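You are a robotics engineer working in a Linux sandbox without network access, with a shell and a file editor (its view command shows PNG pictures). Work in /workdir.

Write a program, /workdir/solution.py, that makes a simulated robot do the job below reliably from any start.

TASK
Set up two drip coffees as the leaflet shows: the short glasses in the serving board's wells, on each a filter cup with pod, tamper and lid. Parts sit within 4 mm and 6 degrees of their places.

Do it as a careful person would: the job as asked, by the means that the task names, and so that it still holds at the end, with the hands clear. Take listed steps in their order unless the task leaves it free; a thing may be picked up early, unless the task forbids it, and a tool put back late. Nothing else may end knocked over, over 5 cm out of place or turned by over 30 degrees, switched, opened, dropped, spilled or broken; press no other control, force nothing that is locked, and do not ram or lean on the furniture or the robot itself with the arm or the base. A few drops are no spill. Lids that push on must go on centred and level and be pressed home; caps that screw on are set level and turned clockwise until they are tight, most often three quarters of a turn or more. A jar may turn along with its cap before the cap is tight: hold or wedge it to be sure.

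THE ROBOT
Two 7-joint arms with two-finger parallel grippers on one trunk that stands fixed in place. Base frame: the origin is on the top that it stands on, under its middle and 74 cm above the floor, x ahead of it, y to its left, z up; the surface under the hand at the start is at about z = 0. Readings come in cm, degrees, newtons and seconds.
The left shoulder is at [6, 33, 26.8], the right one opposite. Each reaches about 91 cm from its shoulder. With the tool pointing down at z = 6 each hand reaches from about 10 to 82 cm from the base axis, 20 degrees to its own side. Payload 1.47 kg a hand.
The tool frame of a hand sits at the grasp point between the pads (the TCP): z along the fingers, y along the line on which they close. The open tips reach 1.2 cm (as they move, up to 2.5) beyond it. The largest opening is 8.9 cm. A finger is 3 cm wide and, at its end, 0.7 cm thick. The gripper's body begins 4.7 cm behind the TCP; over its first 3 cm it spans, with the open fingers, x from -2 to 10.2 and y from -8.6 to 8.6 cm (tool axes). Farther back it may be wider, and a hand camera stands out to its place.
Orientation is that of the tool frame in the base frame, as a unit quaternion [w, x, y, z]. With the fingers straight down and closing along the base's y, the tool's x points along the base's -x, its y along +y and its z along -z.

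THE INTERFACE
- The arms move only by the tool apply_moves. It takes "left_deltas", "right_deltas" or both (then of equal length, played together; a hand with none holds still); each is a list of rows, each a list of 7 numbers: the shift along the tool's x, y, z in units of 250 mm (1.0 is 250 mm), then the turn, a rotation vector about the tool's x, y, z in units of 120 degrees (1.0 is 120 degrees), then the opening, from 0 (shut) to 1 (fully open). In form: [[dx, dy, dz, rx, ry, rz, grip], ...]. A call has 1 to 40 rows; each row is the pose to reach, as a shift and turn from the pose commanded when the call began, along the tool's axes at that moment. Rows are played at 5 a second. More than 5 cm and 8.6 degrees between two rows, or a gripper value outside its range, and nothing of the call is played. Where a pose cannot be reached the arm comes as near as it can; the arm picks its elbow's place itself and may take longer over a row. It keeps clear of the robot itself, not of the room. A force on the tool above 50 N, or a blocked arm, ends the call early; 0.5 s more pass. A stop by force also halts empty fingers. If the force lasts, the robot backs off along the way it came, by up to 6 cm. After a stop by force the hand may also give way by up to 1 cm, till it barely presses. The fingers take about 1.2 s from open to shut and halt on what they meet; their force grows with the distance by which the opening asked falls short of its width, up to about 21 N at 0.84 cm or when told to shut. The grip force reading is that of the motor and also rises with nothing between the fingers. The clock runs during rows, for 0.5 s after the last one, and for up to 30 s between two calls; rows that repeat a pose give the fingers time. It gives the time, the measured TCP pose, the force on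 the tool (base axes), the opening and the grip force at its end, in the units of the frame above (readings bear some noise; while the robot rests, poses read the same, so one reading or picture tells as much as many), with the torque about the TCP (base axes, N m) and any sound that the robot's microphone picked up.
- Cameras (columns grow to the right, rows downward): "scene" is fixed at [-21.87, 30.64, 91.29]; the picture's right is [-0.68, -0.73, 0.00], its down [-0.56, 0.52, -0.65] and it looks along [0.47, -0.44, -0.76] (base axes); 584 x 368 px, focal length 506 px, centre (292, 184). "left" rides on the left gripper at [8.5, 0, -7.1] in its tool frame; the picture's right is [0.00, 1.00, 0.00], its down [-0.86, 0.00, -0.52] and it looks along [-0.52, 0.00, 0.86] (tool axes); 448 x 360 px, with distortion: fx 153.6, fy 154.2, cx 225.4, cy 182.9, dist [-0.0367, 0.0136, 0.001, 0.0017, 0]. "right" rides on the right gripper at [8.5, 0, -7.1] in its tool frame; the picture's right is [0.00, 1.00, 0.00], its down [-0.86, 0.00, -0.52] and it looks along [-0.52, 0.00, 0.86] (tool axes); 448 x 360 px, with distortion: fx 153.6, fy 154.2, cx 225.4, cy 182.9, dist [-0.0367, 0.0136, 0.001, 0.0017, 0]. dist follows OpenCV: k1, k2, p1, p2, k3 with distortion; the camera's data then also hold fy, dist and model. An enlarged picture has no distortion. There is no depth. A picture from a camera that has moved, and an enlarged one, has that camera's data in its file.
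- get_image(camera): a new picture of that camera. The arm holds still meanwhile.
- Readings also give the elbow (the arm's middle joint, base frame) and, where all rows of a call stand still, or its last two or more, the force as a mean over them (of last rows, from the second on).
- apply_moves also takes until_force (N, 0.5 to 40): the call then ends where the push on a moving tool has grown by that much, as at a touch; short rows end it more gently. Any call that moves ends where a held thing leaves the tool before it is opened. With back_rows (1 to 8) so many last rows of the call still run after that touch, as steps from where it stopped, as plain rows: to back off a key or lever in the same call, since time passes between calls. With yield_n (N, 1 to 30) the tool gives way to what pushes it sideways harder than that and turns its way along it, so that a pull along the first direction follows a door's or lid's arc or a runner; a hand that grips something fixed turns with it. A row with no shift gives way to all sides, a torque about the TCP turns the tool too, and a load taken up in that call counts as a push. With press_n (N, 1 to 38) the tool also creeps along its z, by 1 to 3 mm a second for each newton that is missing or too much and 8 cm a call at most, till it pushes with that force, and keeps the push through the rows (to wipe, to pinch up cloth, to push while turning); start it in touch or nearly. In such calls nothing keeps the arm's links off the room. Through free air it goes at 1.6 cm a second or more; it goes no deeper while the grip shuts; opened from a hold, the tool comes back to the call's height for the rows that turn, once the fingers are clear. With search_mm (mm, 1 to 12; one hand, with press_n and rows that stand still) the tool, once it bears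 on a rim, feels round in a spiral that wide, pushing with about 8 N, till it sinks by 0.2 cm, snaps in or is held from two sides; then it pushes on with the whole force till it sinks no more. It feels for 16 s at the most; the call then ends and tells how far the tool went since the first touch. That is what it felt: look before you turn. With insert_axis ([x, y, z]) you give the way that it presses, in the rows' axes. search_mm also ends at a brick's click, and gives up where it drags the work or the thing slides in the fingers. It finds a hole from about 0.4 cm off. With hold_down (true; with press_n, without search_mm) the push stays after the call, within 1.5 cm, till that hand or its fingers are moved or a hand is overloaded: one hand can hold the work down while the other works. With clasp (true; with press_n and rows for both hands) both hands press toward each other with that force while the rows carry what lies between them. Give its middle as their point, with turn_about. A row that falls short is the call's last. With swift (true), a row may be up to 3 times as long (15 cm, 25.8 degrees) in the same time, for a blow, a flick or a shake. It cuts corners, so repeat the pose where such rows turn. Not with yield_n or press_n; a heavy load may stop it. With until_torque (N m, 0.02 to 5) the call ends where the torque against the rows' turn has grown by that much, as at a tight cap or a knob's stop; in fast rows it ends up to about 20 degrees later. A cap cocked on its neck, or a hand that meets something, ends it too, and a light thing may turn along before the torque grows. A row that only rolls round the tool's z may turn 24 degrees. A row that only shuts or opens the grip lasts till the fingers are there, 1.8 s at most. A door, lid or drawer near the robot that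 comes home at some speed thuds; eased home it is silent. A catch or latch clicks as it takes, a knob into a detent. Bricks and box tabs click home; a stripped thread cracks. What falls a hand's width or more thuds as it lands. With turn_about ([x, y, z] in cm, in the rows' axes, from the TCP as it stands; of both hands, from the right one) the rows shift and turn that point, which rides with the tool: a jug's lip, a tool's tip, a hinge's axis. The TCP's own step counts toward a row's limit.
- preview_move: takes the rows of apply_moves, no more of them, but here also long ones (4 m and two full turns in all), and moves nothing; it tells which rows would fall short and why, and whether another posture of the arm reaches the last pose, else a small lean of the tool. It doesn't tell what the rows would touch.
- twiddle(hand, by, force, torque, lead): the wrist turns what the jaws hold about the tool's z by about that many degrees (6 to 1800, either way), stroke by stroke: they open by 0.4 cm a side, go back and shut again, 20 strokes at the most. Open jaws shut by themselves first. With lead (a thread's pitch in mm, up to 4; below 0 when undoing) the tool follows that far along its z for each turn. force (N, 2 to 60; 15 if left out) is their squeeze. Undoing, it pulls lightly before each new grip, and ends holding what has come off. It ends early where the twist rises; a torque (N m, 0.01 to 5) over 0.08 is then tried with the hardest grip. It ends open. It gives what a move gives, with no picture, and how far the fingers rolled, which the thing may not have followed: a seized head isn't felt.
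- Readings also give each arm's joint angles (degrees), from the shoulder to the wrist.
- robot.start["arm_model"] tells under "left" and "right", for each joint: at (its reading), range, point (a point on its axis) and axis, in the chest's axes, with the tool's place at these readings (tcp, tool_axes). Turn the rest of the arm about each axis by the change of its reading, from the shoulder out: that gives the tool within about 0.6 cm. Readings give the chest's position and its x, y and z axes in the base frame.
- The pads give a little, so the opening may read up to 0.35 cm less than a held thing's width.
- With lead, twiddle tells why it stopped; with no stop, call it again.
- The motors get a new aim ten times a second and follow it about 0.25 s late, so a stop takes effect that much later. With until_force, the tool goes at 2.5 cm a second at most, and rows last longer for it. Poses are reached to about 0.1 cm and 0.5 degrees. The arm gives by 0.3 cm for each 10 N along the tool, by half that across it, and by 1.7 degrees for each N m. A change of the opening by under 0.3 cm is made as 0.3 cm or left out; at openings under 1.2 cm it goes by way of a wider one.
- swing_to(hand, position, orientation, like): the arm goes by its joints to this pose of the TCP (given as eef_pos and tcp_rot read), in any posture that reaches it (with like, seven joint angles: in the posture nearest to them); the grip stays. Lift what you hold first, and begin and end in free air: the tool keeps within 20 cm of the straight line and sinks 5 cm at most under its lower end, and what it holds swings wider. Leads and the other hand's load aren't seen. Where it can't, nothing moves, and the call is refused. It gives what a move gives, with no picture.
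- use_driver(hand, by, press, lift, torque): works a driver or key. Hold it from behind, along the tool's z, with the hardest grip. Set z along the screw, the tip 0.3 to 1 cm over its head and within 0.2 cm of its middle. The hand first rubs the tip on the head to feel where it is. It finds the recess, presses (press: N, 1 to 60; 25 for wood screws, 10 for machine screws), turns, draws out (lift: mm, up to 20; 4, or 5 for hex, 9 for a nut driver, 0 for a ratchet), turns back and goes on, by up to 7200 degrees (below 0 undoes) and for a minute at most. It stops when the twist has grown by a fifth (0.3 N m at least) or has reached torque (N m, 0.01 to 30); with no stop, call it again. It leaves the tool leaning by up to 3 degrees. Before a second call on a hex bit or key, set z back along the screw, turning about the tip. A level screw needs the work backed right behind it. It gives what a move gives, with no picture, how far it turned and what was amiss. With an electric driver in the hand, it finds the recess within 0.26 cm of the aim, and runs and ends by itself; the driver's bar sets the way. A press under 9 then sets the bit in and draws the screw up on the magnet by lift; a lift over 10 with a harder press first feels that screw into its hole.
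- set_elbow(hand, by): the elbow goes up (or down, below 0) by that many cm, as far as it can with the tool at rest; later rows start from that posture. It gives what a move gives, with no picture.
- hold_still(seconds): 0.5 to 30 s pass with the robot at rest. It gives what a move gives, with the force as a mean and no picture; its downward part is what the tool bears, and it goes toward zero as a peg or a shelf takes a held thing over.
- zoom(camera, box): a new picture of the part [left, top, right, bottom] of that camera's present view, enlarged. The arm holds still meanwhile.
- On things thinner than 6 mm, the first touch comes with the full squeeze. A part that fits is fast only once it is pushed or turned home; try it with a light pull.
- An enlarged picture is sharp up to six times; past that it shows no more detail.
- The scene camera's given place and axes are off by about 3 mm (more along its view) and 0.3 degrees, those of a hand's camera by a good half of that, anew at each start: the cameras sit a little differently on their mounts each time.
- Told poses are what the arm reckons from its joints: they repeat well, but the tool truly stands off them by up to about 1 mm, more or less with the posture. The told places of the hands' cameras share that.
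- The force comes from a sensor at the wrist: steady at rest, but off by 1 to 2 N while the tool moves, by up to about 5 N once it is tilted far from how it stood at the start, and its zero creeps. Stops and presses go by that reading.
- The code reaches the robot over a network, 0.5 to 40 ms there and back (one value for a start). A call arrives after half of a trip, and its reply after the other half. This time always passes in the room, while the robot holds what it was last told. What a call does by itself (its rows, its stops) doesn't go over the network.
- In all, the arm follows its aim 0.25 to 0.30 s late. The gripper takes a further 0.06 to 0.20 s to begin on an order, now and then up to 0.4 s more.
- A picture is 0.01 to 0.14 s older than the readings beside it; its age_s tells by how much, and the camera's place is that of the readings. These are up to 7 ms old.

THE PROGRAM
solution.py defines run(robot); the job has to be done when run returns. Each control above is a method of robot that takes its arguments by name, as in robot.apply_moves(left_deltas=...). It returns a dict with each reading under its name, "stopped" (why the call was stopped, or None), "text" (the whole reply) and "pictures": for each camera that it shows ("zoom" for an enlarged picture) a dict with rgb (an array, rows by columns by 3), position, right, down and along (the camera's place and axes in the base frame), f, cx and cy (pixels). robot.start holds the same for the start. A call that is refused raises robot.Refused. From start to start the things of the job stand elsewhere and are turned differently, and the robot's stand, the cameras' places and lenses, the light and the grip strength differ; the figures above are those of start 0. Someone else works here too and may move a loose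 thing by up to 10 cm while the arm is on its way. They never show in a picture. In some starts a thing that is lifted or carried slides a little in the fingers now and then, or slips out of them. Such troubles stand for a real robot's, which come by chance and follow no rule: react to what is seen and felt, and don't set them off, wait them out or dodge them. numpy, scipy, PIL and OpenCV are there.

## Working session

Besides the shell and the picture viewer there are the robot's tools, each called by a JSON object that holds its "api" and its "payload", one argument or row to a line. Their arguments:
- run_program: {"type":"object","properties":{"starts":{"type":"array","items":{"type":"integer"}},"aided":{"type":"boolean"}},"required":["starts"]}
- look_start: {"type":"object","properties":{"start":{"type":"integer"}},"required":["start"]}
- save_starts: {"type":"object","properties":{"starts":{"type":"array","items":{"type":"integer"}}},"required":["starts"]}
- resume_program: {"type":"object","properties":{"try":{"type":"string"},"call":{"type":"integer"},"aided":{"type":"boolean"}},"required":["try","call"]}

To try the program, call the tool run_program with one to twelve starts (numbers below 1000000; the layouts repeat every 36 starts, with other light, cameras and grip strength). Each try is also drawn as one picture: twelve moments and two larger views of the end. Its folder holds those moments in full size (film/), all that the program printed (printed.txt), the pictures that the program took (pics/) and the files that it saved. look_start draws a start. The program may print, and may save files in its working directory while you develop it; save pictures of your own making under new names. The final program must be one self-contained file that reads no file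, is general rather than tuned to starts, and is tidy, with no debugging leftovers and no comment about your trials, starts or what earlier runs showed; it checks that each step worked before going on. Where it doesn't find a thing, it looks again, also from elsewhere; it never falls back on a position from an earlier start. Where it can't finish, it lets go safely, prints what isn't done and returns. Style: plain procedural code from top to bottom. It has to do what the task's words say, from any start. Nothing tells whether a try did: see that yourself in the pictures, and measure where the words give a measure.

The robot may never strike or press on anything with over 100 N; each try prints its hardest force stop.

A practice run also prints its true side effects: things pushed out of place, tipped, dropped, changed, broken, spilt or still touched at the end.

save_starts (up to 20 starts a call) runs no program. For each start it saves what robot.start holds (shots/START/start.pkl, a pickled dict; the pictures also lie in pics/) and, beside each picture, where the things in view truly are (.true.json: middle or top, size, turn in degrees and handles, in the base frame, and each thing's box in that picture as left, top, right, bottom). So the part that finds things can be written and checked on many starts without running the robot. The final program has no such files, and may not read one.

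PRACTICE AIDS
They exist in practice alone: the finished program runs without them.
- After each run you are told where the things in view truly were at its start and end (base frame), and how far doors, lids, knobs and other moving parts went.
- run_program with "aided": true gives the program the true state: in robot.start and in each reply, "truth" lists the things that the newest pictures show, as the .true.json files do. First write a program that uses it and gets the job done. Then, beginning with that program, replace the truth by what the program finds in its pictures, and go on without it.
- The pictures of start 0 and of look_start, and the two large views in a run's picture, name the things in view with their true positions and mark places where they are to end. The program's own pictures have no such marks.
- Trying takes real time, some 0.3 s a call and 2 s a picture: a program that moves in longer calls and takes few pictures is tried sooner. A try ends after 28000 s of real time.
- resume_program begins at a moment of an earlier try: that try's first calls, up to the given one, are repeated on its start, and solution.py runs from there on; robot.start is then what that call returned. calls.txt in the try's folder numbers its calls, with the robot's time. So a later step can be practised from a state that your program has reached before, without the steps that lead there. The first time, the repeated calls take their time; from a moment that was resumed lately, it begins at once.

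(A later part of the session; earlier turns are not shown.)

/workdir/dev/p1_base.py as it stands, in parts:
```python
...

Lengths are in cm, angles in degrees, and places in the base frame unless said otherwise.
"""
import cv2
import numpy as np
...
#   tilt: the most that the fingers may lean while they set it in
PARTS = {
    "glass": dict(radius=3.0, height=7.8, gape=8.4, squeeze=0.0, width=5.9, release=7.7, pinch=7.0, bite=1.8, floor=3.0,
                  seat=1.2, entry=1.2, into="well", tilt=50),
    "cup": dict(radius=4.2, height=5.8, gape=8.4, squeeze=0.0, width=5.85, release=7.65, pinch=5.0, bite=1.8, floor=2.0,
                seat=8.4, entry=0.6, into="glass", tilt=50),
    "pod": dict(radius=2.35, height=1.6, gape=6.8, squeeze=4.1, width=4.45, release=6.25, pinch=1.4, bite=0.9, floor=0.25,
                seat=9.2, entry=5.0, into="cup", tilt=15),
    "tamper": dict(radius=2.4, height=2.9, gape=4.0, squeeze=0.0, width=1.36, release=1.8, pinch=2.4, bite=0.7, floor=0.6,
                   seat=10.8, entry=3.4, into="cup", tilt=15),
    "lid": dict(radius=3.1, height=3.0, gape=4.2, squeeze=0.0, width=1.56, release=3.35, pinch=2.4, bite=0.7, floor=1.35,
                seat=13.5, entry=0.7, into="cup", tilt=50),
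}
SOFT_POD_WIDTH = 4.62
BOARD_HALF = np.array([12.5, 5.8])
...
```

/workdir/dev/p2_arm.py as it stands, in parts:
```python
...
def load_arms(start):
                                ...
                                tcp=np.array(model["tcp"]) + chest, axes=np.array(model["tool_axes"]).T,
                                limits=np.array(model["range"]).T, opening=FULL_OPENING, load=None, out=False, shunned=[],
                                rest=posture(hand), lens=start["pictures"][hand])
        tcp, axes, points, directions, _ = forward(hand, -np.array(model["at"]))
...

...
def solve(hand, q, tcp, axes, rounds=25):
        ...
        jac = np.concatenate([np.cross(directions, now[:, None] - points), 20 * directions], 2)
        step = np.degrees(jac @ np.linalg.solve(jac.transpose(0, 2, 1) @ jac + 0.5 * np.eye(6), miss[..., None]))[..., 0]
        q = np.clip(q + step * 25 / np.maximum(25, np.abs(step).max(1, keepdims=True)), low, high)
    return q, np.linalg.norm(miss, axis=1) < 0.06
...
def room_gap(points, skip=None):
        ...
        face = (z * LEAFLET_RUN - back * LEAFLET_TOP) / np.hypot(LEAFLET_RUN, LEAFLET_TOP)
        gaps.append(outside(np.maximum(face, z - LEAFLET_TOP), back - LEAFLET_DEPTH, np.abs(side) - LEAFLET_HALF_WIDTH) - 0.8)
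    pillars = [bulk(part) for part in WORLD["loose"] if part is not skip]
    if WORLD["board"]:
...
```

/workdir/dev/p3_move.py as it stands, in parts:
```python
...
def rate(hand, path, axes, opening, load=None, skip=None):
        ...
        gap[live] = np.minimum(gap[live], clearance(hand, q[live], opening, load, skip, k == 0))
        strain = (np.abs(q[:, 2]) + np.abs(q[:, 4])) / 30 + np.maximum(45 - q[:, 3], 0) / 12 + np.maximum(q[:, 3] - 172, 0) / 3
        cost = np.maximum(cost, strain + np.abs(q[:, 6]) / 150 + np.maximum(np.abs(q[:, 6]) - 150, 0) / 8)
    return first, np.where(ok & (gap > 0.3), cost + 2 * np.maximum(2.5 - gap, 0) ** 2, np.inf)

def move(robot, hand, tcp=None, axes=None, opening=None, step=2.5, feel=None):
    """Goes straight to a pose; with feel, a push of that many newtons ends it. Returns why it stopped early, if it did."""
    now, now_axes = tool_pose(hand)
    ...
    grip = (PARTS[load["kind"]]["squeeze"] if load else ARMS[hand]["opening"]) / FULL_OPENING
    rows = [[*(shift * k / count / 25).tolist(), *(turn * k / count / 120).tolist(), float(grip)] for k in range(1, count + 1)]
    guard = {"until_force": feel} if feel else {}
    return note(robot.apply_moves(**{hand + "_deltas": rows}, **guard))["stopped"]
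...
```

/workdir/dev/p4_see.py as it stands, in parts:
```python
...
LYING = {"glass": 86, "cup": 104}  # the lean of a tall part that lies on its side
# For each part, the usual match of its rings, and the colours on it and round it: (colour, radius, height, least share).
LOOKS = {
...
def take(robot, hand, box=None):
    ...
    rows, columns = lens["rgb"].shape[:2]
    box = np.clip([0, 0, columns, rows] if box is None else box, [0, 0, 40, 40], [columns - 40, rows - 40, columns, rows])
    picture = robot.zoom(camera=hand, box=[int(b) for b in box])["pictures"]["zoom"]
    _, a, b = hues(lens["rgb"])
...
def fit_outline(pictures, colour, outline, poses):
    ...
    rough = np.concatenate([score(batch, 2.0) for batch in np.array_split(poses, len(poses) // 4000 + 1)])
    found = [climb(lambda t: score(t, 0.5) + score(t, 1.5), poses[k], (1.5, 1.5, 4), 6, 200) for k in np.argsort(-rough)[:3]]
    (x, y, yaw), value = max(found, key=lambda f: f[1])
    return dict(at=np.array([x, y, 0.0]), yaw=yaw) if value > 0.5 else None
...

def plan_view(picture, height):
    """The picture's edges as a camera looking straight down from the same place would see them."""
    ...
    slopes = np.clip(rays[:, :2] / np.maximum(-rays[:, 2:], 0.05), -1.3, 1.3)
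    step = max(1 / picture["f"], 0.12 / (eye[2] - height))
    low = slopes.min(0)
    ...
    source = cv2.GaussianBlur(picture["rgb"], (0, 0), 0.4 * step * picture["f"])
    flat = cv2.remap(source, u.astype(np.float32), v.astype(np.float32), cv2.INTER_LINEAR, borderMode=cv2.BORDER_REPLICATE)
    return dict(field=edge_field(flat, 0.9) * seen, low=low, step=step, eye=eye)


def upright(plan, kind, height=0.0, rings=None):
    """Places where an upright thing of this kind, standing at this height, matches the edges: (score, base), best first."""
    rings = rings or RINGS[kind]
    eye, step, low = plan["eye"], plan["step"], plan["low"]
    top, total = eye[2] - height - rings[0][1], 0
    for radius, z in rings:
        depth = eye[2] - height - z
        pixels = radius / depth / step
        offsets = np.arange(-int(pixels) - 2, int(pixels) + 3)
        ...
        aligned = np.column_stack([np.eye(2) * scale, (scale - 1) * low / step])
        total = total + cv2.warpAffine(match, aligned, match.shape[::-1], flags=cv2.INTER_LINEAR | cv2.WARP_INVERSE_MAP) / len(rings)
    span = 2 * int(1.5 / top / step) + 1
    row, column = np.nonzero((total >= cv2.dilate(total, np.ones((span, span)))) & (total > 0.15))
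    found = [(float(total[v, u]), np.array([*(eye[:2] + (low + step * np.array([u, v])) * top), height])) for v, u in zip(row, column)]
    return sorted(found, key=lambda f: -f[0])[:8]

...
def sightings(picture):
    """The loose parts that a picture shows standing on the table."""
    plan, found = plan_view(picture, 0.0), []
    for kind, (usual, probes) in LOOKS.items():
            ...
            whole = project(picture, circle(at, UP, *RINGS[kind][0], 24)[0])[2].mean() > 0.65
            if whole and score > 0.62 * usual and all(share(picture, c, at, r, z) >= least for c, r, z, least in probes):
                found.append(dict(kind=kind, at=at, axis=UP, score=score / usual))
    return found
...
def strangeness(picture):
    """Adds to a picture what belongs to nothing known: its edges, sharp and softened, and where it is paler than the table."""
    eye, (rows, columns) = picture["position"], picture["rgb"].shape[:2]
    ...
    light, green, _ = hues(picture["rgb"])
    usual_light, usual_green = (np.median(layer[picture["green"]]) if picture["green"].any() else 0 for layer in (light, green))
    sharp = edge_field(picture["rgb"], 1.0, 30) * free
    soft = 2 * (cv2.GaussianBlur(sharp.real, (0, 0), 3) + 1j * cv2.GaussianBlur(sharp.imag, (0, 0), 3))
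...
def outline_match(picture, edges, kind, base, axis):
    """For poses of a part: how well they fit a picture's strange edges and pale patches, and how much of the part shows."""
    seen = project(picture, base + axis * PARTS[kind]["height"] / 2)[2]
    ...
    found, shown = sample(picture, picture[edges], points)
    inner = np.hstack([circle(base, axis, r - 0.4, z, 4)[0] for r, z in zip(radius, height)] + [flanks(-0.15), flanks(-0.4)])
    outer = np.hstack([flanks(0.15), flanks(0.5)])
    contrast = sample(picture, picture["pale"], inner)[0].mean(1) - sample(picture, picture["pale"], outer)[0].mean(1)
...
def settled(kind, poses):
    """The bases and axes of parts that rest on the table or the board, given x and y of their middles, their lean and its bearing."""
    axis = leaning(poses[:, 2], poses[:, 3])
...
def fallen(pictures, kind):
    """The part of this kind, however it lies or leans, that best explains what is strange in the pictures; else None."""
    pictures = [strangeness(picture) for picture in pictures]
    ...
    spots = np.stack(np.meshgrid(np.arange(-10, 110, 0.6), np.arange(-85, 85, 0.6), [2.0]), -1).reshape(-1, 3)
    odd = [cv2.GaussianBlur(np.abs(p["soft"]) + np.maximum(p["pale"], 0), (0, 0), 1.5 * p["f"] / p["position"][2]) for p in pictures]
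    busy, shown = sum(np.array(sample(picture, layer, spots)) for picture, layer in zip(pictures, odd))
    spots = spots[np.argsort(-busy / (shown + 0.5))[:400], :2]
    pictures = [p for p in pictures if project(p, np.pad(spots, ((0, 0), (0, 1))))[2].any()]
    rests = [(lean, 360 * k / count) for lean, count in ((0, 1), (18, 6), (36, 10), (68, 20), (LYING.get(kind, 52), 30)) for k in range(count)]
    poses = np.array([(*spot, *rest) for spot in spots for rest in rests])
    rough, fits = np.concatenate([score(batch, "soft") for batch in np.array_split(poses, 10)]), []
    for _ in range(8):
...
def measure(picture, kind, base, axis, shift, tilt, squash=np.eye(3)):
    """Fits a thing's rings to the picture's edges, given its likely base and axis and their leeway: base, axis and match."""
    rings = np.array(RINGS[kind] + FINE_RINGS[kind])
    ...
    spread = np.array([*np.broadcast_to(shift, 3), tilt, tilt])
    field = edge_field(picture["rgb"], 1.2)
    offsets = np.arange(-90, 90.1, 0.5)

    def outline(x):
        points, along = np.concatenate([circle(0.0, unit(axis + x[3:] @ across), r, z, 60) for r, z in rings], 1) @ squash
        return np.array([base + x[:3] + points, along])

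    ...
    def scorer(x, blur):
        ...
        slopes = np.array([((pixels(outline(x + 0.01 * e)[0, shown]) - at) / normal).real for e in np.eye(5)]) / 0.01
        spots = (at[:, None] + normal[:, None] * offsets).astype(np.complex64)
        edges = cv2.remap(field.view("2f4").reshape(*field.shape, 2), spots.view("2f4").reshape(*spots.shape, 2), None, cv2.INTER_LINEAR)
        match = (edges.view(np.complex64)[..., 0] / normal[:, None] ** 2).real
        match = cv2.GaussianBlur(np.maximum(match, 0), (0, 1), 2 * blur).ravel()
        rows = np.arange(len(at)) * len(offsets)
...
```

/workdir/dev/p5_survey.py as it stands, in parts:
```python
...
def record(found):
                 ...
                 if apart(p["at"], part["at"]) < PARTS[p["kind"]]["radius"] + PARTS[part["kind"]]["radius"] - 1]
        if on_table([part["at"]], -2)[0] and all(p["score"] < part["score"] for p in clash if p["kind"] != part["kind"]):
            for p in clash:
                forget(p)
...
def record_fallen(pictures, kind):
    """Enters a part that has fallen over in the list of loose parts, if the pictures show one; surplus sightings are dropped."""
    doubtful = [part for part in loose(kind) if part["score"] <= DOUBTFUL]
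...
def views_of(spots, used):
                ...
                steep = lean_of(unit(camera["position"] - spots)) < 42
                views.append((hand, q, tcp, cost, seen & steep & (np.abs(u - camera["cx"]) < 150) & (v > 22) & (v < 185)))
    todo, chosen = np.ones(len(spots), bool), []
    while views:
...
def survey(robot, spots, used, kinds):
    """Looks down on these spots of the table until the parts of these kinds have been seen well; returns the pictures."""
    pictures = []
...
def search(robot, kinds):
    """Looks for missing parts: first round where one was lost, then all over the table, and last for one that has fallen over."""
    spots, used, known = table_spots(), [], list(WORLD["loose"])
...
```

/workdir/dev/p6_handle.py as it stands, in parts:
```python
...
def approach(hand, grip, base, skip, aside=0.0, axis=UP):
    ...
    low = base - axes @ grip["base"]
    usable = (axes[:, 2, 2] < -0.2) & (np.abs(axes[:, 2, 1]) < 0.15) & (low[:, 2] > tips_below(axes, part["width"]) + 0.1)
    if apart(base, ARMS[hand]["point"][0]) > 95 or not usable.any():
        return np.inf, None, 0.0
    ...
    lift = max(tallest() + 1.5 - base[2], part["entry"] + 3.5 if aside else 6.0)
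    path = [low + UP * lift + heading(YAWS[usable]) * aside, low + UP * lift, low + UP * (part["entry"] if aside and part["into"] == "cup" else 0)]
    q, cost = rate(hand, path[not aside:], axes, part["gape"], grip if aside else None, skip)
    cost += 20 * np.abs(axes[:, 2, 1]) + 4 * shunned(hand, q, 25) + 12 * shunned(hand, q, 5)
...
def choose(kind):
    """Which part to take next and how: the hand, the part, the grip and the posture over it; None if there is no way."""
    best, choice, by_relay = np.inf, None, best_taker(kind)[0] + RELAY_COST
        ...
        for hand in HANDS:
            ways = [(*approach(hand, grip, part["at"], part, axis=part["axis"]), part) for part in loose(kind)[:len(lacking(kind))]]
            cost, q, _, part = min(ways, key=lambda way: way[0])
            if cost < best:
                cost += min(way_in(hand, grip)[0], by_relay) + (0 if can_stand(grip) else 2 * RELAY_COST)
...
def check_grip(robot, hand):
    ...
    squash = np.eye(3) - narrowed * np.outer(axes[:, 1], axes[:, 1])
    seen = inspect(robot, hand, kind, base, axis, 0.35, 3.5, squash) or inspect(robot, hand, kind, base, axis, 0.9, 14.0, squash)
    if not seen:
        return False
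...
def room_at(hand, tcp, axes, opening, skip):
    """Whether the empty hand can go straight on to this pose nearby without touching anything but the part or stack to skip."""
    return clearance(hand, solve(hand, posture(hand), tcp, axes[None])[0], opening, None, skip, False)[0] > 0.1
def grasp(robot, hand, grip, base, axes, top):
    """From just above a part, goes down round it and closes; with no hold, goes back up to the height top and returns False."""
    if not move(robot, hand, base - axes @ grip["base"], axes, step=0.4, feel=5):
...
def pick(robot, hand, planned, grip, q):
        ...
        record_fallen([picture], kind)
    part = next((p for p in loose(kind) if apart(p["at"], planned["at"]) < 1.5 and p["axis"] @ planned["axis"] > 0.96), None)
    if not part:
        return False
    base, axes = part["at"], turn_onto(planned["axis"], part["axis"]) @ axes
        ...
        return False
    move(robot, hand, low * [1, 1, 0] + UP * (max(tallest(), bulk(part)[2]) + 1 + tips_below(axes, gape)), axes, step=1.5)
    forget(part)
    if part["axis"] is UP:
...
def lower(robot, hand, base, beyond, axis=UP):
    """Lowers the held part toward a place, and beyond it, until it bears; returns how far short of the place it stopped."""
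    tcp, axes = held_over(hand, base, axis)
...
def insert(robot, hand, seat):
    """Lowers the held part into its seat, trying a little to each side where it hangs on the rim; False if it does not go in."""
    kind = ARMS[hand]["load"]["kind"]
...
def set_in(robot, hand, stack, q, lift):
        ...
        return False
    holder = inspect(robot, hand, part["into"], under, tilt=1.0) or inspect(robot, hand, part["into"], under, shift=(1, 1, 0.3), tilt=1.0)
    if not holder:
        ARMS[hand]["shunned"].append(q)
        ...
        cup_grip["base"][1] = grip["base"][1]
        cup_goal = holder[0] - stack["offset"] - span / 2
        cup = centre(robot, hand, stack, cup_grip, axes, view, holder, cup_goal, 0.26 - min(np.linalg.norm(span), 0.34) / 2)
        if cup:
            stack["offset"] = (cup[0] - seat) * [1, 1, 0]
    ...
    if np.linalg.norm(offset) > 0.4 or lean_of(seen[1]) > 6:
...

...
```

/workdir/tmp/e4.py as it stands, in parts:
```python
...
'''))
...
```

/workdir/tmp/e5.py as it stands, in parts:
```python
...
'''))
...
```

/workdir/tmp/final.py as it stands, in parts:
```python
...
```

```bash
cd /workdir && python3 - <<'EOF'
import sys; sys.path.insert(0,'tmp')
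from ed import *
between('dev/p1_base.py','PARTS = {','SOFT_POD_WIDTH','''PARTS = {
    "glass": dict(radius=3.0, height=7.8, gape=8.4, squeeze=0.0, width=5.9, release=7.7,
                  pinch=7.0, bite=1.8, floor=3.0, seat=1.2, entry=1.2, into="well", tilt=50),
    "cup": dict(radius=4.2, height=5.8, gape=8.4, squeeze=0.0, width=5.85, release=7.65,
                pinch=5.0, bite=1.8, floor=2.0, seat=8.4, entry=0.6, into="glass", tilt=50),
    "pod": dict(radius=2.35, height=1.6, gape=6.8, squeeze=4.1, width=4.45, release=6.25,
                pinch=1.4, bite=0.9, floor=0.25, seat=9.2, entry=5.0, into="cup", tilt=15),
    "tamper": dict(radius=2.4, height=2.9, gape=4.0, squeeze=0.0, width=1.36, release=1.8,
                   pinch=2.4, bite=0.7, floor=0.6, seat=10.8, entry=3.4, into="cup", tilt=15),
    "lid": dict(radius=3.1, height=3.0, gape=4.2, squeeze=0.0, width=1.56, release=3.35,
                pinch=2.4, bite=0.7, floor=1.35, seat=13.5, entry=0.7, into="cup", tilt=50),
}
''')
sub('dev/p1_base.py',('''

Lengths are in cm''','''

The hand cameras first map the room and find the parts by their circular edges. Each part is then looked at again,
taken, measured in the fingers, lowered into its seat by feel, and checked by eye before the next one is fetched.

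Lengths are in cm'''))
sub('dev/p2_arm.py',
('''limits=np.array(model["range"]).T, opening=FULL_OPENING, load=None, out=False, shunned=[],
                                rest=posture(hand), lens=start["pictures"][hand])''','''limits=np.array(model["range"]).T, lens=start["pictures"][hand], rest=posture(hand),
                                opening=FULL_OPENING, load=None, out=False, shunned=[])'''),
('''        step = np.degrees(jac @ np.linalg.solve(jac.transpose(0, 2, 1) @ jac + 0.5 * np.eye(6), miss[..., None]))[..., 0]
''','''        damped = jac.transpose(0, 2, 1) @ jac + 0.5 * np.eye(6)
        step = np.degrees(jac @ np.linalg.solve(damped, miss[..., None]))[..., 0]
'''),
('''        gaps.append(outside(np.maximum(face, z - LEAFLET_TOP), back - LEAFLET_DEPTH, np.abs(side) - LEAFLET_HALF_WIDTH) - 0.8)
''','''        above = np.maximum(face, z - LEAFLET_TOP)
        gaps.append(outside(above, back - LEAFLET_DEPTH, np.abs(side) - LEAFLET_HALF_WIDTH) - 0.8)
'''))
sub('dev/p3_move.py',
('''        strain = (np.abs(q[:, 2]) + np.abs(q[:, 4])) / 30 + np.maximum(45 - q[:, 3], 0) / 12 + np.maximum(q[:, 3] - 172, 0) / 3
        cost = np.maximum(cost, strain + np.abs(q[:, 6]) / 150 + np.maximum(np.abs(q[:, 6]) - 150, 0) / 8)
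''','''        twist, elbow, roll = np.abs(q[:, 2]) + np.abs(q[:, 4]), q[:, 3], np.abs(q[:, 6])
        strain = np.maximum(45 - elbow, 0) / 12 + np.maximum(elbow - 172, 0) / 3 + np.maximum(roll - 150, 0) / 8
        cost = np.maximum(cost, strain + twist / 30 + roll / 150)
'''),
('''"""Goes straight to a pose; with feel, a push of that many newtons ends it. Returns why it stopped early, if it did."""''',
 '''"""Goes straight to a pose, or with feel until a push of that many newtons; returns why it stopped early, if so."""'''),
('''    rows = [[*(shift * k / count / 25).tolist(), *(turn * k / count / 120).tolist(), float(grip)] for k in range(1, count + 1)]
''','''    whole = np.hstack([shift / 25, turn / 120])
    rows = [[*(whole * k / count).tolist(), float(grip)] for k in range(1, count + 1)]
'''))
sub('dev/p4_see.py',
('# For each part, the usual match of its rings, and the colours on it and round it: (colour, radius, height, least share).',
 '# For each part, the usual match of its rings, and the colours on and round it: (colour, radius, height, least share).'),
('''    box = np.clip([0, 0, columns, rows] if box is None else box, [0, 0, 40, 40], [columns - 40, rows - 40, columns, rows])
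''','''    box = [0, 0, columns, rows] if box is None else box
    box = np.clip(box, [0, 0, 40, 40], [columns - 40, rows - 40, columns, rows])
'''),
('''    found = [climb(lambda t: score(t, 0.5) + score(t, 1.5), poses[k], (1.5, 1.5, 4), 6, 200) for k in np.argsort(-rough)[:3]]
''','''    found = [climb(lambda tries: score(tries, 0.5) + score(tries, 1.5), pose, (1.5, 1.5, 4), 6, 200)
             for pose in poses[np.argsort(-rough)[:3]]]
'''),
('''    flat = cv2.remap(source, u.astype(np.float32), v.astype(np.float32), cv2.INTER_LINEAR, borderMode=cv2.BORDER_REPLICATE)
''','''    flat = cv2.remap(source, np.float32(u), np.float32(v), cv2.INTER_LINEAR, borderMode=cv2.BORDER_REPLICATE)
'''),
('def plan_view(picture, height):','def plan_view(picture):'),
('0.12 / (eye[2] - height))','0.12 / eye[2])'),
('plan_view(picture, 0.0)','plan_view(picture)'),
('''def upright(plan, kind, height=0.0, rings=None):
    """Places where an upright thing of this kind, standing at this height, matches the edges: (score, base), best first."""
    rings = rings or RINGS[kind]
    eye, step, low = plan["eye"], plan["step"], plan["low"]
    top, total = eye[2] - height - rings[0][1], 0
    for radius, z in rings:
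        depth = eye[2] - height - z
''','''def upright(plan, kind):
    """Places where a part of this kind, standing on the table, matches the edges: (score, base), best first."""
    rings, eye, step, low = RINGS[kind], plan["eye"], plan["step"], plan["low"]
    top, total = eye[2] - rings[0][1], 0
    for radius, z in rings:
        depth = eye[2] - z
'''),
('''        total = total + cv2.warpAffine(match, aligned, match.shape[::-1], flags=cv2.INTER_LINEAR | cv2.WARP_INVERSE_MAP) / len(rings)
''','''        match = cv2.warpAffine(match, aligned, match.shape[::-1], flags=cv2.INTER_LINEAR | cv2.WARP_INVERSE_MAP)
        total = total + match / len(rings)
'''),
('''    found = [(float(total[v, u]), np.array([*(eye[:2] + (low + step * np.array([u, v])) * top), height])) for v, u in zip(row, column)]
''','''    places = eye[:2] + (low + step * np.column_stack([column, row])) * top
    found = [(float(score), np.array([*place, 0.0])) for score, place in zip(total[row, column], places)]
'''),
('''            if whole and score > 0.62 * usual and all(share(picture, c, at, r, z) >= least for c, r, z, least in probes):
''','''            coloured = all(share(picture, colour, at, r, z) >= least for colour, r, z, least in probes)
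            if whole and coloured and score > 0.62 * usual:
'''),
('"""Adds to a picture what belongs to nothing known: its edges, sharp and softened, and where it is paler than the table."""',
 '"""Adds to a picture what belongs to nothing known: edges, sharp and softened, and patches paler than the table."""'),
('''    usual_light, usual_green = (np.median(layer[picture["green"]]) if picture["green"].any() else 0 for layer in (light, green))
''','''    bare = picture["green"]
    usual_light, usual_green = (np.median(layer[bare]) if bare.any() else 0 for layer in (light, green))
'''),
('''"""For poses of a part: how well they fit a picture's strange edges and pale patches, and how much of the part shows."""''',
 '''"""For poses of a part: how well they fit a picture's strange edges and pale patches, and how much shows."""'''),
('''    inner = np.hstack([circle(base, axis, r - 0.4, z, 4)[0] for r, z in zip(radius, height)] + [flanks(-0.15), flanks(-0.4)])
''','''    core = [circle(base, axis, r - 0.4, z, 4)[0] for r, z in zip(radius, height)]
    inner = np.hstack(core + [flanks(-0.15), flanks(-0.4)])
'''),
('"""The bases and axes of parts that rest on the table or the board, given x and y of their middles, their lean and its bearing."""',
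 '''"""The bases and axes of parts at rest on the table or board, given their middles' x and y, lean and bearing."""'''),
('"""The part of this kind, however it lies or leans, that best explains what is strange in the pictures; else None."""',
 '"""The part of this kind, however it lies or leans, that best explains what is strange in the pictures, or None."""'),
('''    odd = [cv2.GaussianBlur(np.abs(p["soft"]) + np.maximum(p["pale"], 0), (0, 0), 1.5 * p["f"] / p["position"][2]) for p in pictures]
''','''    odd = [cv2.GaussianBlur(np.abs(p["soft"]) + np.maximum(p["pale"], 0), (0, 0), 1.5 * p["f"] / p["position"][2])
           for p in pictures]
'''),
('''    rests = [(lean, 360 * k / count) for lean, count in ((0, 1), (18, 6), (36, 10), (68, 20), (LYING.get(kind, 52), 30)) for k in range(count)]
    poses = np.array([(*spot, *rest) for spot in spots for rest in rests])
''','''    leans = (0, 1), (18, 6), (36, 10), (68, 20), (LYING.get(kind, 52), 30)
    poses = np.array([(*spot, lean, 360 * k / count) for spot in spots for lean, count in leans for k in range(count)])
'''),
('''"""Fits a thing's rings to the picture's edges, given its likely base and axis and their leeway: base, axis and match."""''',
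 '''"""Fits a thing's rings to a picture's edges, given its likely pose and the leeway: base, axis and match."""'''),
('''        points, along = np.concatenate([circle(0.0, unit(axis + x[3:] @ across), r, z, 60) for r, z in rings], 1) @ squash
''','''        direction = unit(axis + x[3:] @ across)
        points, along = np.concatenate([circle(0.0, direction, r, z, 60) for r, z in rings], 1) @ squash
'''),
('''        spots = (at[:, None] + normal[:, None] * offsets).astype(np.complex64)
        edges = cv2.remap(field.view("2f4").reshape(*field.shape, 2), spots.view("2f4").reshape(*spots.shape, 2), None, cv2.INTER_LINEAR)
        match = (edges.view(np.complex64)[..., 0] / normal[:, None] ** 2).real
''','''        spots = at[:, None] + normal[:, None] * offsets
        edges = cv2.remap(field, np.float32(spots.real), np.float32(spots.imag), cv2.INTER_LINEAR) @ [1, 1j]
        match = (edges / normal[:, None] ** 2).real
'''),
('''    field = edge_field(picture["rgb"], 1.2)
''','''    field = edge_field(picture["rgb"], 1.2)
    field = np.dstack([field.real, field.imag])
'''))
sub('dev/p5_survey.py',
('''        if on_table([part["at"]], -2)[0] and all(p["score"] < part["score"] for p in clash if p["kind"] != part["kind"]):
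''','''        rivals = [p for p in clash if p["kind"] != part["kind"] and p["score"] >= part["score"]]
        if on_table([part["at"]], -2)[0] and not rivals:
'''),
('"""Enters a part that has fallen over in the list of loose parts, if the pictures show one; surplus sightings are dropped."""',
 '"""Enters a fallen part in the list of loose parts, if the pictures show one; surplus sightings are dropped."""'),
('''                views.append((hand, q, tcp, cost, seen & steep & (np.abs(u - camera["cx"]) < 150) & (v > 22) & (v < 185)))
''','''                central = (np.abs(u - camera["cx"]) < 150) & (v > 22) & (v < 185)
                views.append((hand, q, tcp, cost, seen & steep & central))
'''),
('"""Looks down on these spots of the table until the parts of these kinds have been seen well; returns the pictures."""',
 '"""Looks down on these spots until the parts of these kinds have been seen well; returns the pictures."""'),
('"""Looks for missing parts: first round where one was lost, then all over the table, and last for one that has fallen over."""',
 '"""Looks for missing parts: round where one was lost, then all over the table, and last for one that lies fallen."""'))
sub('dev/p6_handle.py',
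('''    usable = (axes[:, 2, 2] < -0.2) & (np.abs(axes[:, 2, 1]) < 0.15) & (low[:, 2] > tips_below(axes, part["width"]) + 0.1)
''','''    from_above = (axes[:, 2, 2] < -0.2) & (np.abs(axes[:, 2, 1]) < 0.15)
    usable = from_above & (low[:, 2] > tips_below(axes, part["width"]) + 0.1)
'''),
('''    path = [low + UP * lift + heading(YAWS[usable]) * aside, low + UP * lift, low + UP * (part["entry"] if aside and part["into"] == "cup" else 0)]
''','''    end = part["entry"] if aside and part["into"] == "cup" else 0
    path = [low + UP * lift + heading(YAWS[usable]) * aside, low + UP * lift, low + UP * end]
'''),
('"""Which part to take next and how: the hand, the part, the grip and the posture over it; None if there is no way."""',
 '"""Which part to take next and how: the hand, the part, the grip and the posture over it; None with no way."""'),
('''            ways = [(*approach(hand, grip, part["at"], part, axis=part["axis"]), part) for part in loose(kind)[:len(lacking(kind))]]
''','''            ways = [(*approach(hand, grip, part["at"], part, axis=part["axis"]), part)
                    for part in loose(kind)[:len(lacking(kind))]]
'''),
('''    seen = inspect(robot, hand, kind, base, axis, 0.35, 3.5, squash) or inspect(robot, hand, kind, base, axis, 0.9, 14.0, squash)
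''','''    seen = (inspect(robot, hand, kind, base, axis, 0.35, 3.5, squash)
            or inspect(robot, hand, kind, base, axis, 0.9, 14.0, squash))
'''),
('"""Whether the empty hand can go straight on to this pose nearby without touching anything but the part or stack to skip."""',
 '"""Whether the empty hand at this nearby pose keeps clear of all but the part or stack to skip."""'),
('"""From just above a part, goes down round it and closes; with no hold, goes back up to the height top and returns False."""',
 '"""From above a part, goes down round it and closes; with no hold, goes up to the height top and returns False."""'),
('''    part = next((p for p in loose(kind) if apart(p["at"], planned["at"]) < 1.5 and p["axis"] @ planned["axis"] > 0.96), None)
    if not part:
''','''    part = next((p for p in loose(kind) if apart(p["at"], planned["at"]) < 1.5), None)
    if not part or part["axis"] @ planned["axis"] < 0.96:
'''),
('''    move(robot, hand, low * [1, 1, 0] + UP * (max(tallest(), bulk(part)[2]) + 1 + tips_below(axes, gape)), axes, step=1.5)
''','''    hover = max(tallest(), bulk(part)[2]) + 1 + tips_below(axes, gape)
    move(robot, hand, low * [1, 1, 0] + UP * hover, axes, step=1.5)
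'''),
('"""Lowers the held part toward a place, and beyond it, until it bears; returns how far short of the place it stopped."""',
 '"""Lowers the held part to a place and beyond, until it bears; returns how far short of the place it stopped."""'),
('"""Lowers the held part into its seat, trying a little to each side where it hangs on the rim; False if it does not go in."""',
 '"""Lowers the held part into its seat, trying to each side where it hangs on the rim; False if it stays out."""'),
('''    holder = inspect(robot, hand, part["into"], under, tilt=1.0) or inspect(robot, hand, part["into"], under, shift=(1, 1, 0.3), tilt=1.0)
''','''    holder = (inspect(robot, hand, part["into"], under, tilt=1.0)
              or inspect(robot, hand, part["into"], under, shift=(1, 1, 0.3), tilt=1.0))
'''),
('''        cup_goal = holder[0] - stack["offset"] - span / 2
        cup = centre(robot, hand, stack, cup_grip, axes, view, holder, cup_goal, 0.26 - min(np.linalg.norm(span), 0.34) / 2)
''','''        cup_goal, leeway = holder[0] - stack["offset"] - span / 2, 0.26 - min(np.linalg.norm(span), 0.34) / 2
        cup = centre(robot, hand, stack, cup_grip, axes, view, holder, cup_goal, leeway)
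'''),
('''    if np.linalg.norm(offset) > 0.4 or lean_of(seen[1]) > 6:
        print(f"Not done well: a {kind} sits {np.linalg.norm(offset):.1f} cm off its place and leans by {lean_of(seen[1]):.0f} degrees.")
''','''    off, lean = np.linalg.norm(offset), lean_of(seen[1])
    if off > 0.4 or lean > 6:
        print(f"Not done well: a {kind} sits {off:.1f} cm off its place and leans by {lean:.0f} degrees.")
'''))
between('dev/p6_handle.py','def deliver(',None,'''def empty_hand(robot, hand):
    """Frees a hand whose part is gone or can go nowhere: whatever it still holds is put on the table."""
    if gripping(robot, hand) and set_down(robot, hand, onward=False):
        return
    WORLD["lost"] = tool_pose(hand)[0]
    dbg('LOST', WORLD['lost'], gripping(robot, hand))
    SPY.dump(robot, hand)
    if gripping(robot, hand):
        lower(robot, hand, WORLD["lost"] * [1, 1, 0], 0.9)
    let_go(robot, hand, ARMS[hand]["opening"], WORLD["lost"][2])


def deliver(robot, hand):
    """Takes the held part to a stack, or else to a spot on the way there; the hand is empty afterward."""
    kind = ARMS[hand]["load"]["kind"]
    for _ in range(5):
        if not check_grip(robot, hand):
            break
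        cost, q, lift, stack = way_in(hand, ARMS[hand]["load"])
        direct = cost < RELAY_COST or cost < best_taker(kind)[0] + RELAY_COST
        if set_in(robot, hand, stack, q, lift) if direct else set_down(robot, hand):
            return
    empty_hand(robot, hand)


# ---------------------------------------------------------------- the job


def do_step(robot, kind):
    """Gives both stacks their part of this kind; False if that fails."""
    for _ in range(12):
        if missing([kind]):
            search(robot, [kind])
        choice = loose(kind) and choose(kind)
        if not choice:
            break
        hand, _, _, q = choice
        if pick(robot, *choice):
            deliver(robot, hand)
        else:
            ARMS[hand]["shunned"].append(q)
        if not lacking(kind):
            return True
    return False


def make_coffees(robot):
    if not look_around(robot) or not (WORLD["board"] or find_board(robot)):
        print("The leaflet or the board was not found.")
        return
    search(robot, STEPS)
    for kind in STEPS:
        if not do_step(robot, kind):
            break
    for hand in HANDS:
        park(robot, hand)


def run(robot):
    note(robot.start)
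    load_arms(robot.start)
    WORLD.update(table=None, wall=None, leaflet=None, board=None, lost=None, loose=[],
                 stacks=[dict(parts=[], offset=np.zeros(3)) for _ in range(2)])
    try:
        make_coffees(robot)
    except robot.Refused as refusal:
        print(f"The robot refused a call: {refusal}")
        for hand in HANDS:
            if ARMS[hand]["load"]:
                empty_hand(robot, hand)
    undone = [f"{len(lacking(kind))} x {kind}" for kind in STEPS if lacking(kind)]
    print("Not set in: " + ", ".join(undone) if undone else "All parts of both coffees are set in.")
    SPY.judge(robot)
''')
EOF
python3 tmp/final.py; ./build.sh; python3 tmp/ringfit.py tamper "[]"; cat dev/drop.py
```

```text
1374 lines
[(2.4, 0.3)] [(2.4, 0.12), (0.56, 2.9)]
    held 104 mean [ 0.015  0.011 -0.046  0.514  0.077  0.623] sd [0.059 0.04  0.054 0.482 0.283 0.045] maxxy 0.2 minmatch 0.46
    stack 47 mean [-0.021  0.013  0.043 -0.     0.253  0.761] sd [0.046 0.039 0.05  0.653 0.621 0.035] maxxy 0.14 minmatch 0.64
    table 53 mean [ 0.017  0.017 -0.038  0.123  0.017  0.738] sd [0.055 0.042 0.058 0.377 0.354 0.031] maxxy 0.18 minmatch 0.68

# ---- dev harness: lets a part fall on purpose, to try the recovery
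_pick = pick
_rng = np.random.default_rng()
_todo = list(DROPS)
def pick(robot, hand, part, grip, q):
    ok = _pick(robot, hand, part, grip, q)
    kind = part['kind']
    if ok and kind in _todo and part['axis'] is UP:
        _todo.remove(kind)
        tcp, axes = tool_pose(hand)
        ang = _rng.uniform(*DROP_TILT[kind]) * _rng.choice([-1, 1])
        for ang in (ang, -ang, ang, -ang, ang / 2, -ang / 2, 0):
            a2 = axes @ Rotation.from_euler('y', ang, degrees=True).as_matrix()
            to = tcp + heading(_rng.uniform(0, 360)) * _rng.uniform(0, DROP_SHIFT) + UP * _rng.uniform(0, 3)
            if kind not in LYING: to = tcp + unit((WORLD['board']['at'] - tcp) * [1, 1, 0] + _rng.normal(size=3) * [5, 5, 0]) * _rng.uniform(3, 14) + UP * _rng.uniform(2, 10)
            qq, good = solve(hand, posture(hand), to, a2[None])
            if good[0] and clearance(hand, qq, ARMS[hand]['opening'], ARMS[hand]['load'], None, False)[0] > 0.5: break
        else: to = tcp + UP * 3
        move(robot, hand, to, a2)
        load, ARMS[hand]['load'] = ARMS[hand]['load'], None
        move(robot, hand, opening=PARTS[kind]['gape'])
        dbg('DROP', kind, float(ang), to)
        move(robot, hand, tcp, axes)
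        ARMS[hand]['load'] = load
    return ok
```

```bash
cd /workdir; ls; ls dev tmp | head -100; wc -l dev/*.py solution.py
```

```text
__pycache__
build.sh
dev
dev.log
pics
runs
shots
solution.py
start0
tmp
dev:
drop.py
kin.py
p1_base.py
p2_arm.py
p3_move.py
p4_see.py
p5_survey.py
p6_handle.py
wrap.py
xlib.py

tmp:
a.txt
abs.py
allt.pkl
b.txt
c1.py
c2.py
c3.py
cal.py
carve.py
cases.pkl
cases2.pkl
d1.py
d2.py
d3.py
d4.py
d5.py
d6.py
dist.py
drops.py
e1.py
e2.py
e3.py
e4.py
e5.py
ed.py
err.py
ev.sh
exp_release.py
f0.py
f1.py
f2.py
f3.py
fin.py
final.py
final_solution.py
k1.py
k2.py
layouts.png
lying.py
m.png
mont.py
newfall.py
off.py
ov.py
pod.py
q1.py
q2.py
q3.py
q4.py
q5.py
q6.py
q7.py
q8.py
q9.py
r1.py
ray.py
reach.py
rect.py
ringfit.py
ringopt.py
rings.py
scenes0.png
scenes1.png
sim.py
sol_v1.py
solution_018.py
sum.py
t1.py
track.py
v1.png
v1.py
world
    26 dev/drop.py
    41 dev/kin.py
   106 dev/p1_base.py
   194 dev/p2_arm.py
   157 dev/p3_move.py
   390 dev/p4_see.py
   144 dev/p5_survey.py
   398 dev/p6_handle.py
    66 dev/wrap.py
    48 dev/xlib.py
  1455 solution.py
  3025 total
```

```bash
cd /workdir; ./build.sh; cat build.sh; cat dev/wrap.py; cat tmp/final.py
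```

```text
#!/bin/bash
cd /workdir; cat dev/p[0-9]_*.py dev/wrap.py > solution.py
if [ -n "$1" ]; then echo "$1" >> solution.py; cat dev/drop.py >> solution.py; fi
python3 -m py_compile solution.py


# ================= DEV ONLY =================
import json as _json, time as _time, traceback as _tb
_log = open('dev.log', 'w')
_pics = []
def dbg(*a):
    _log.write(f"[{READINGS.get('clock',0):6.1f}] " + ' '.join(np.array2string(x, precision=2, suppress_small=True) if isinstance(x, np.ndarray) else (f'{x:.2f}' if isinstance(x, float) else str(x)) for x in a) + '\n'); _log.flush()
_KIND={'short glass':'glass','filter cup':'cup','coffee pod':'pod','coffee tamper':'tamper','filter lid':'lid'}
def terr(kind, at, axis=UP):
    c = []
    for t in SPY.truth or []:
        if _KIND.get(t['name']) == kind:
            c.append((at + axis * PARTS[kind]['height'] / 2 - t['centre'], t['tilt']))
        if kind == 'well' and t['name'] == 'serving board':
            c += [(at - np.array(t['centre']) - UP * 1.2 - s * WELL_OFFSET * heading(t['yaw']), 0) for s in (-1, 1)]
    if not c: return None
    d, tilt = min(c, key=lambda x: np.linalg.norm(x[0]))
    return f"{d.round(2).tolist()}t{tilt}"
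class _Spy:
    def dump(s, robot, hand):
        if not s.truth: return
        robot.hold_still(seconds=1.5)
        for cam in ('scene', hand):
            t = robot.get_image(camera=cam).get('truth') or []
            dbg('   TRUTH', cam, [(_KIND[x['name']], x['centre'], x['tilt']) for x in t if x['name'] in _KIND and (x['tilt'] > 2 or np.linalg.norm(np.array(x['centre'][:2]) - WORLD['lost'][:2]) < 14)])
    def judge(s, robot):
        if not s.truth: return
        T = {}
        for cam in ('scene', 'left', 'right'):
            for x in robot.get_image(camera=cam).get('truth') or []: T[x['name'], tuple(x['centre'])] = x
        dbg('END', [(_KIND.get(x['name'], x['name'][-5:]), x['centre'], x['tilt']) for x in T.values() if x['tilt'] > 1])
    def mark(s, kind, base, axis, found, direction, match):
        import sys
        dbg('  see', kind, sys._getframe(2).f_code.co_name, 'pic', s.pic, 'moved', found - base, 'lean', float(lean_of(direction)), 'match', float(match), 'err', terr(kind, found, direction))
        _pics[-1]['fit'] = dict(kind=kind, base=base.tolist(), axis=axis.tolist(), found=found.tolist(), direction=direction.tolist(), match=float(match))
    def __init__(s, r): s.r = r; s.start = r.start; s.Refused = r.Refused; s.n = 0; s.pic = 0; s.truth = r.start.get('truth')
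    def __getattr__(s, name):
        def call(**k):
            s.n += 1
            try: out = getattr(s.r, name)(**k)
            except s.r.Refused as e:
                dbg('REFUSED', s.n, name, str(k)[:200], e); raise
            if name == 'zoom':
                s.pic += 1
                import sys
                f = sys._getframe(1); names = []
                while f and len(names) < 5: names.append(f.f_code.co_name); f = f.f_back
                h = k['camera']
                _pics.append(dict(n=s.pic, call=s.n, hand=h, by=names, truth=out.get('truth'), tcp=READINGS[h+'_eef_pos'], rot=READINGS[h+'_tcp_rot'], opening=READINGS[h+'_opening'], load=(ARMS[h]['load'] or {}).get('kind')))
                if out.get('truth'): s.truth = out['truth']
            elif name in ('apply_moves', 'swing_to'):
                h = k.get('hand') or ('left' if 'left_deltas' in k else 'right')
                _log.write(f"    #{s.n} {name[:5]} {h[0]} {out[h+'_eef_pos']} q{[round(x) for x in out[h+'_joint angles']]} F{out[h+'_force']} op{out[h+'_opening']} {out[h+'_finger_force']}N {(out['stopped'] or '')[:90]} {' '.join(f'{a}={b}' for a,b in out.items() if 'sound' in a or 'heard' in a or 'short' in a)}\n"); _log.flush()
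            return out
        return call
_run = run
def run(robot):
    global SPY
    SPY = _Spy(robot); t = _time.time()
    try: _run(SPY)
    except Exception: dbg('EXC', _tb.format_exc()); print(_tb.format_exc()[-600:])
    finally:
        dbg('real time', _time.time() - t, 'cpu', _time.process_time())
        import pickle; pickle.dump({k: WORLD.get(k) for k in ('wall', 'table', 'leaflet', 'board')}, open('world.pkl', 'wb'))
        _json.dump(_pics, open('pics.json', 'w'))
import glob,re
s=''.join(open(f).read() for f in sorted(glob.glob('/workdir/dev/p[0-9]_*.py')))
s=''.join(l for l in s.splitlines(True) if not re.match(r'\s*(dbg\(|SPY\.)',l))
open('/workdir/tmp/final_solution.py','w').write(s)
compile(s,'final','exec')
for i,l in enumerate(s.splitlines(),1):
    if len(l)>120: print(i,len(l),l)
print(len(s.splitlines()),'lines')
```

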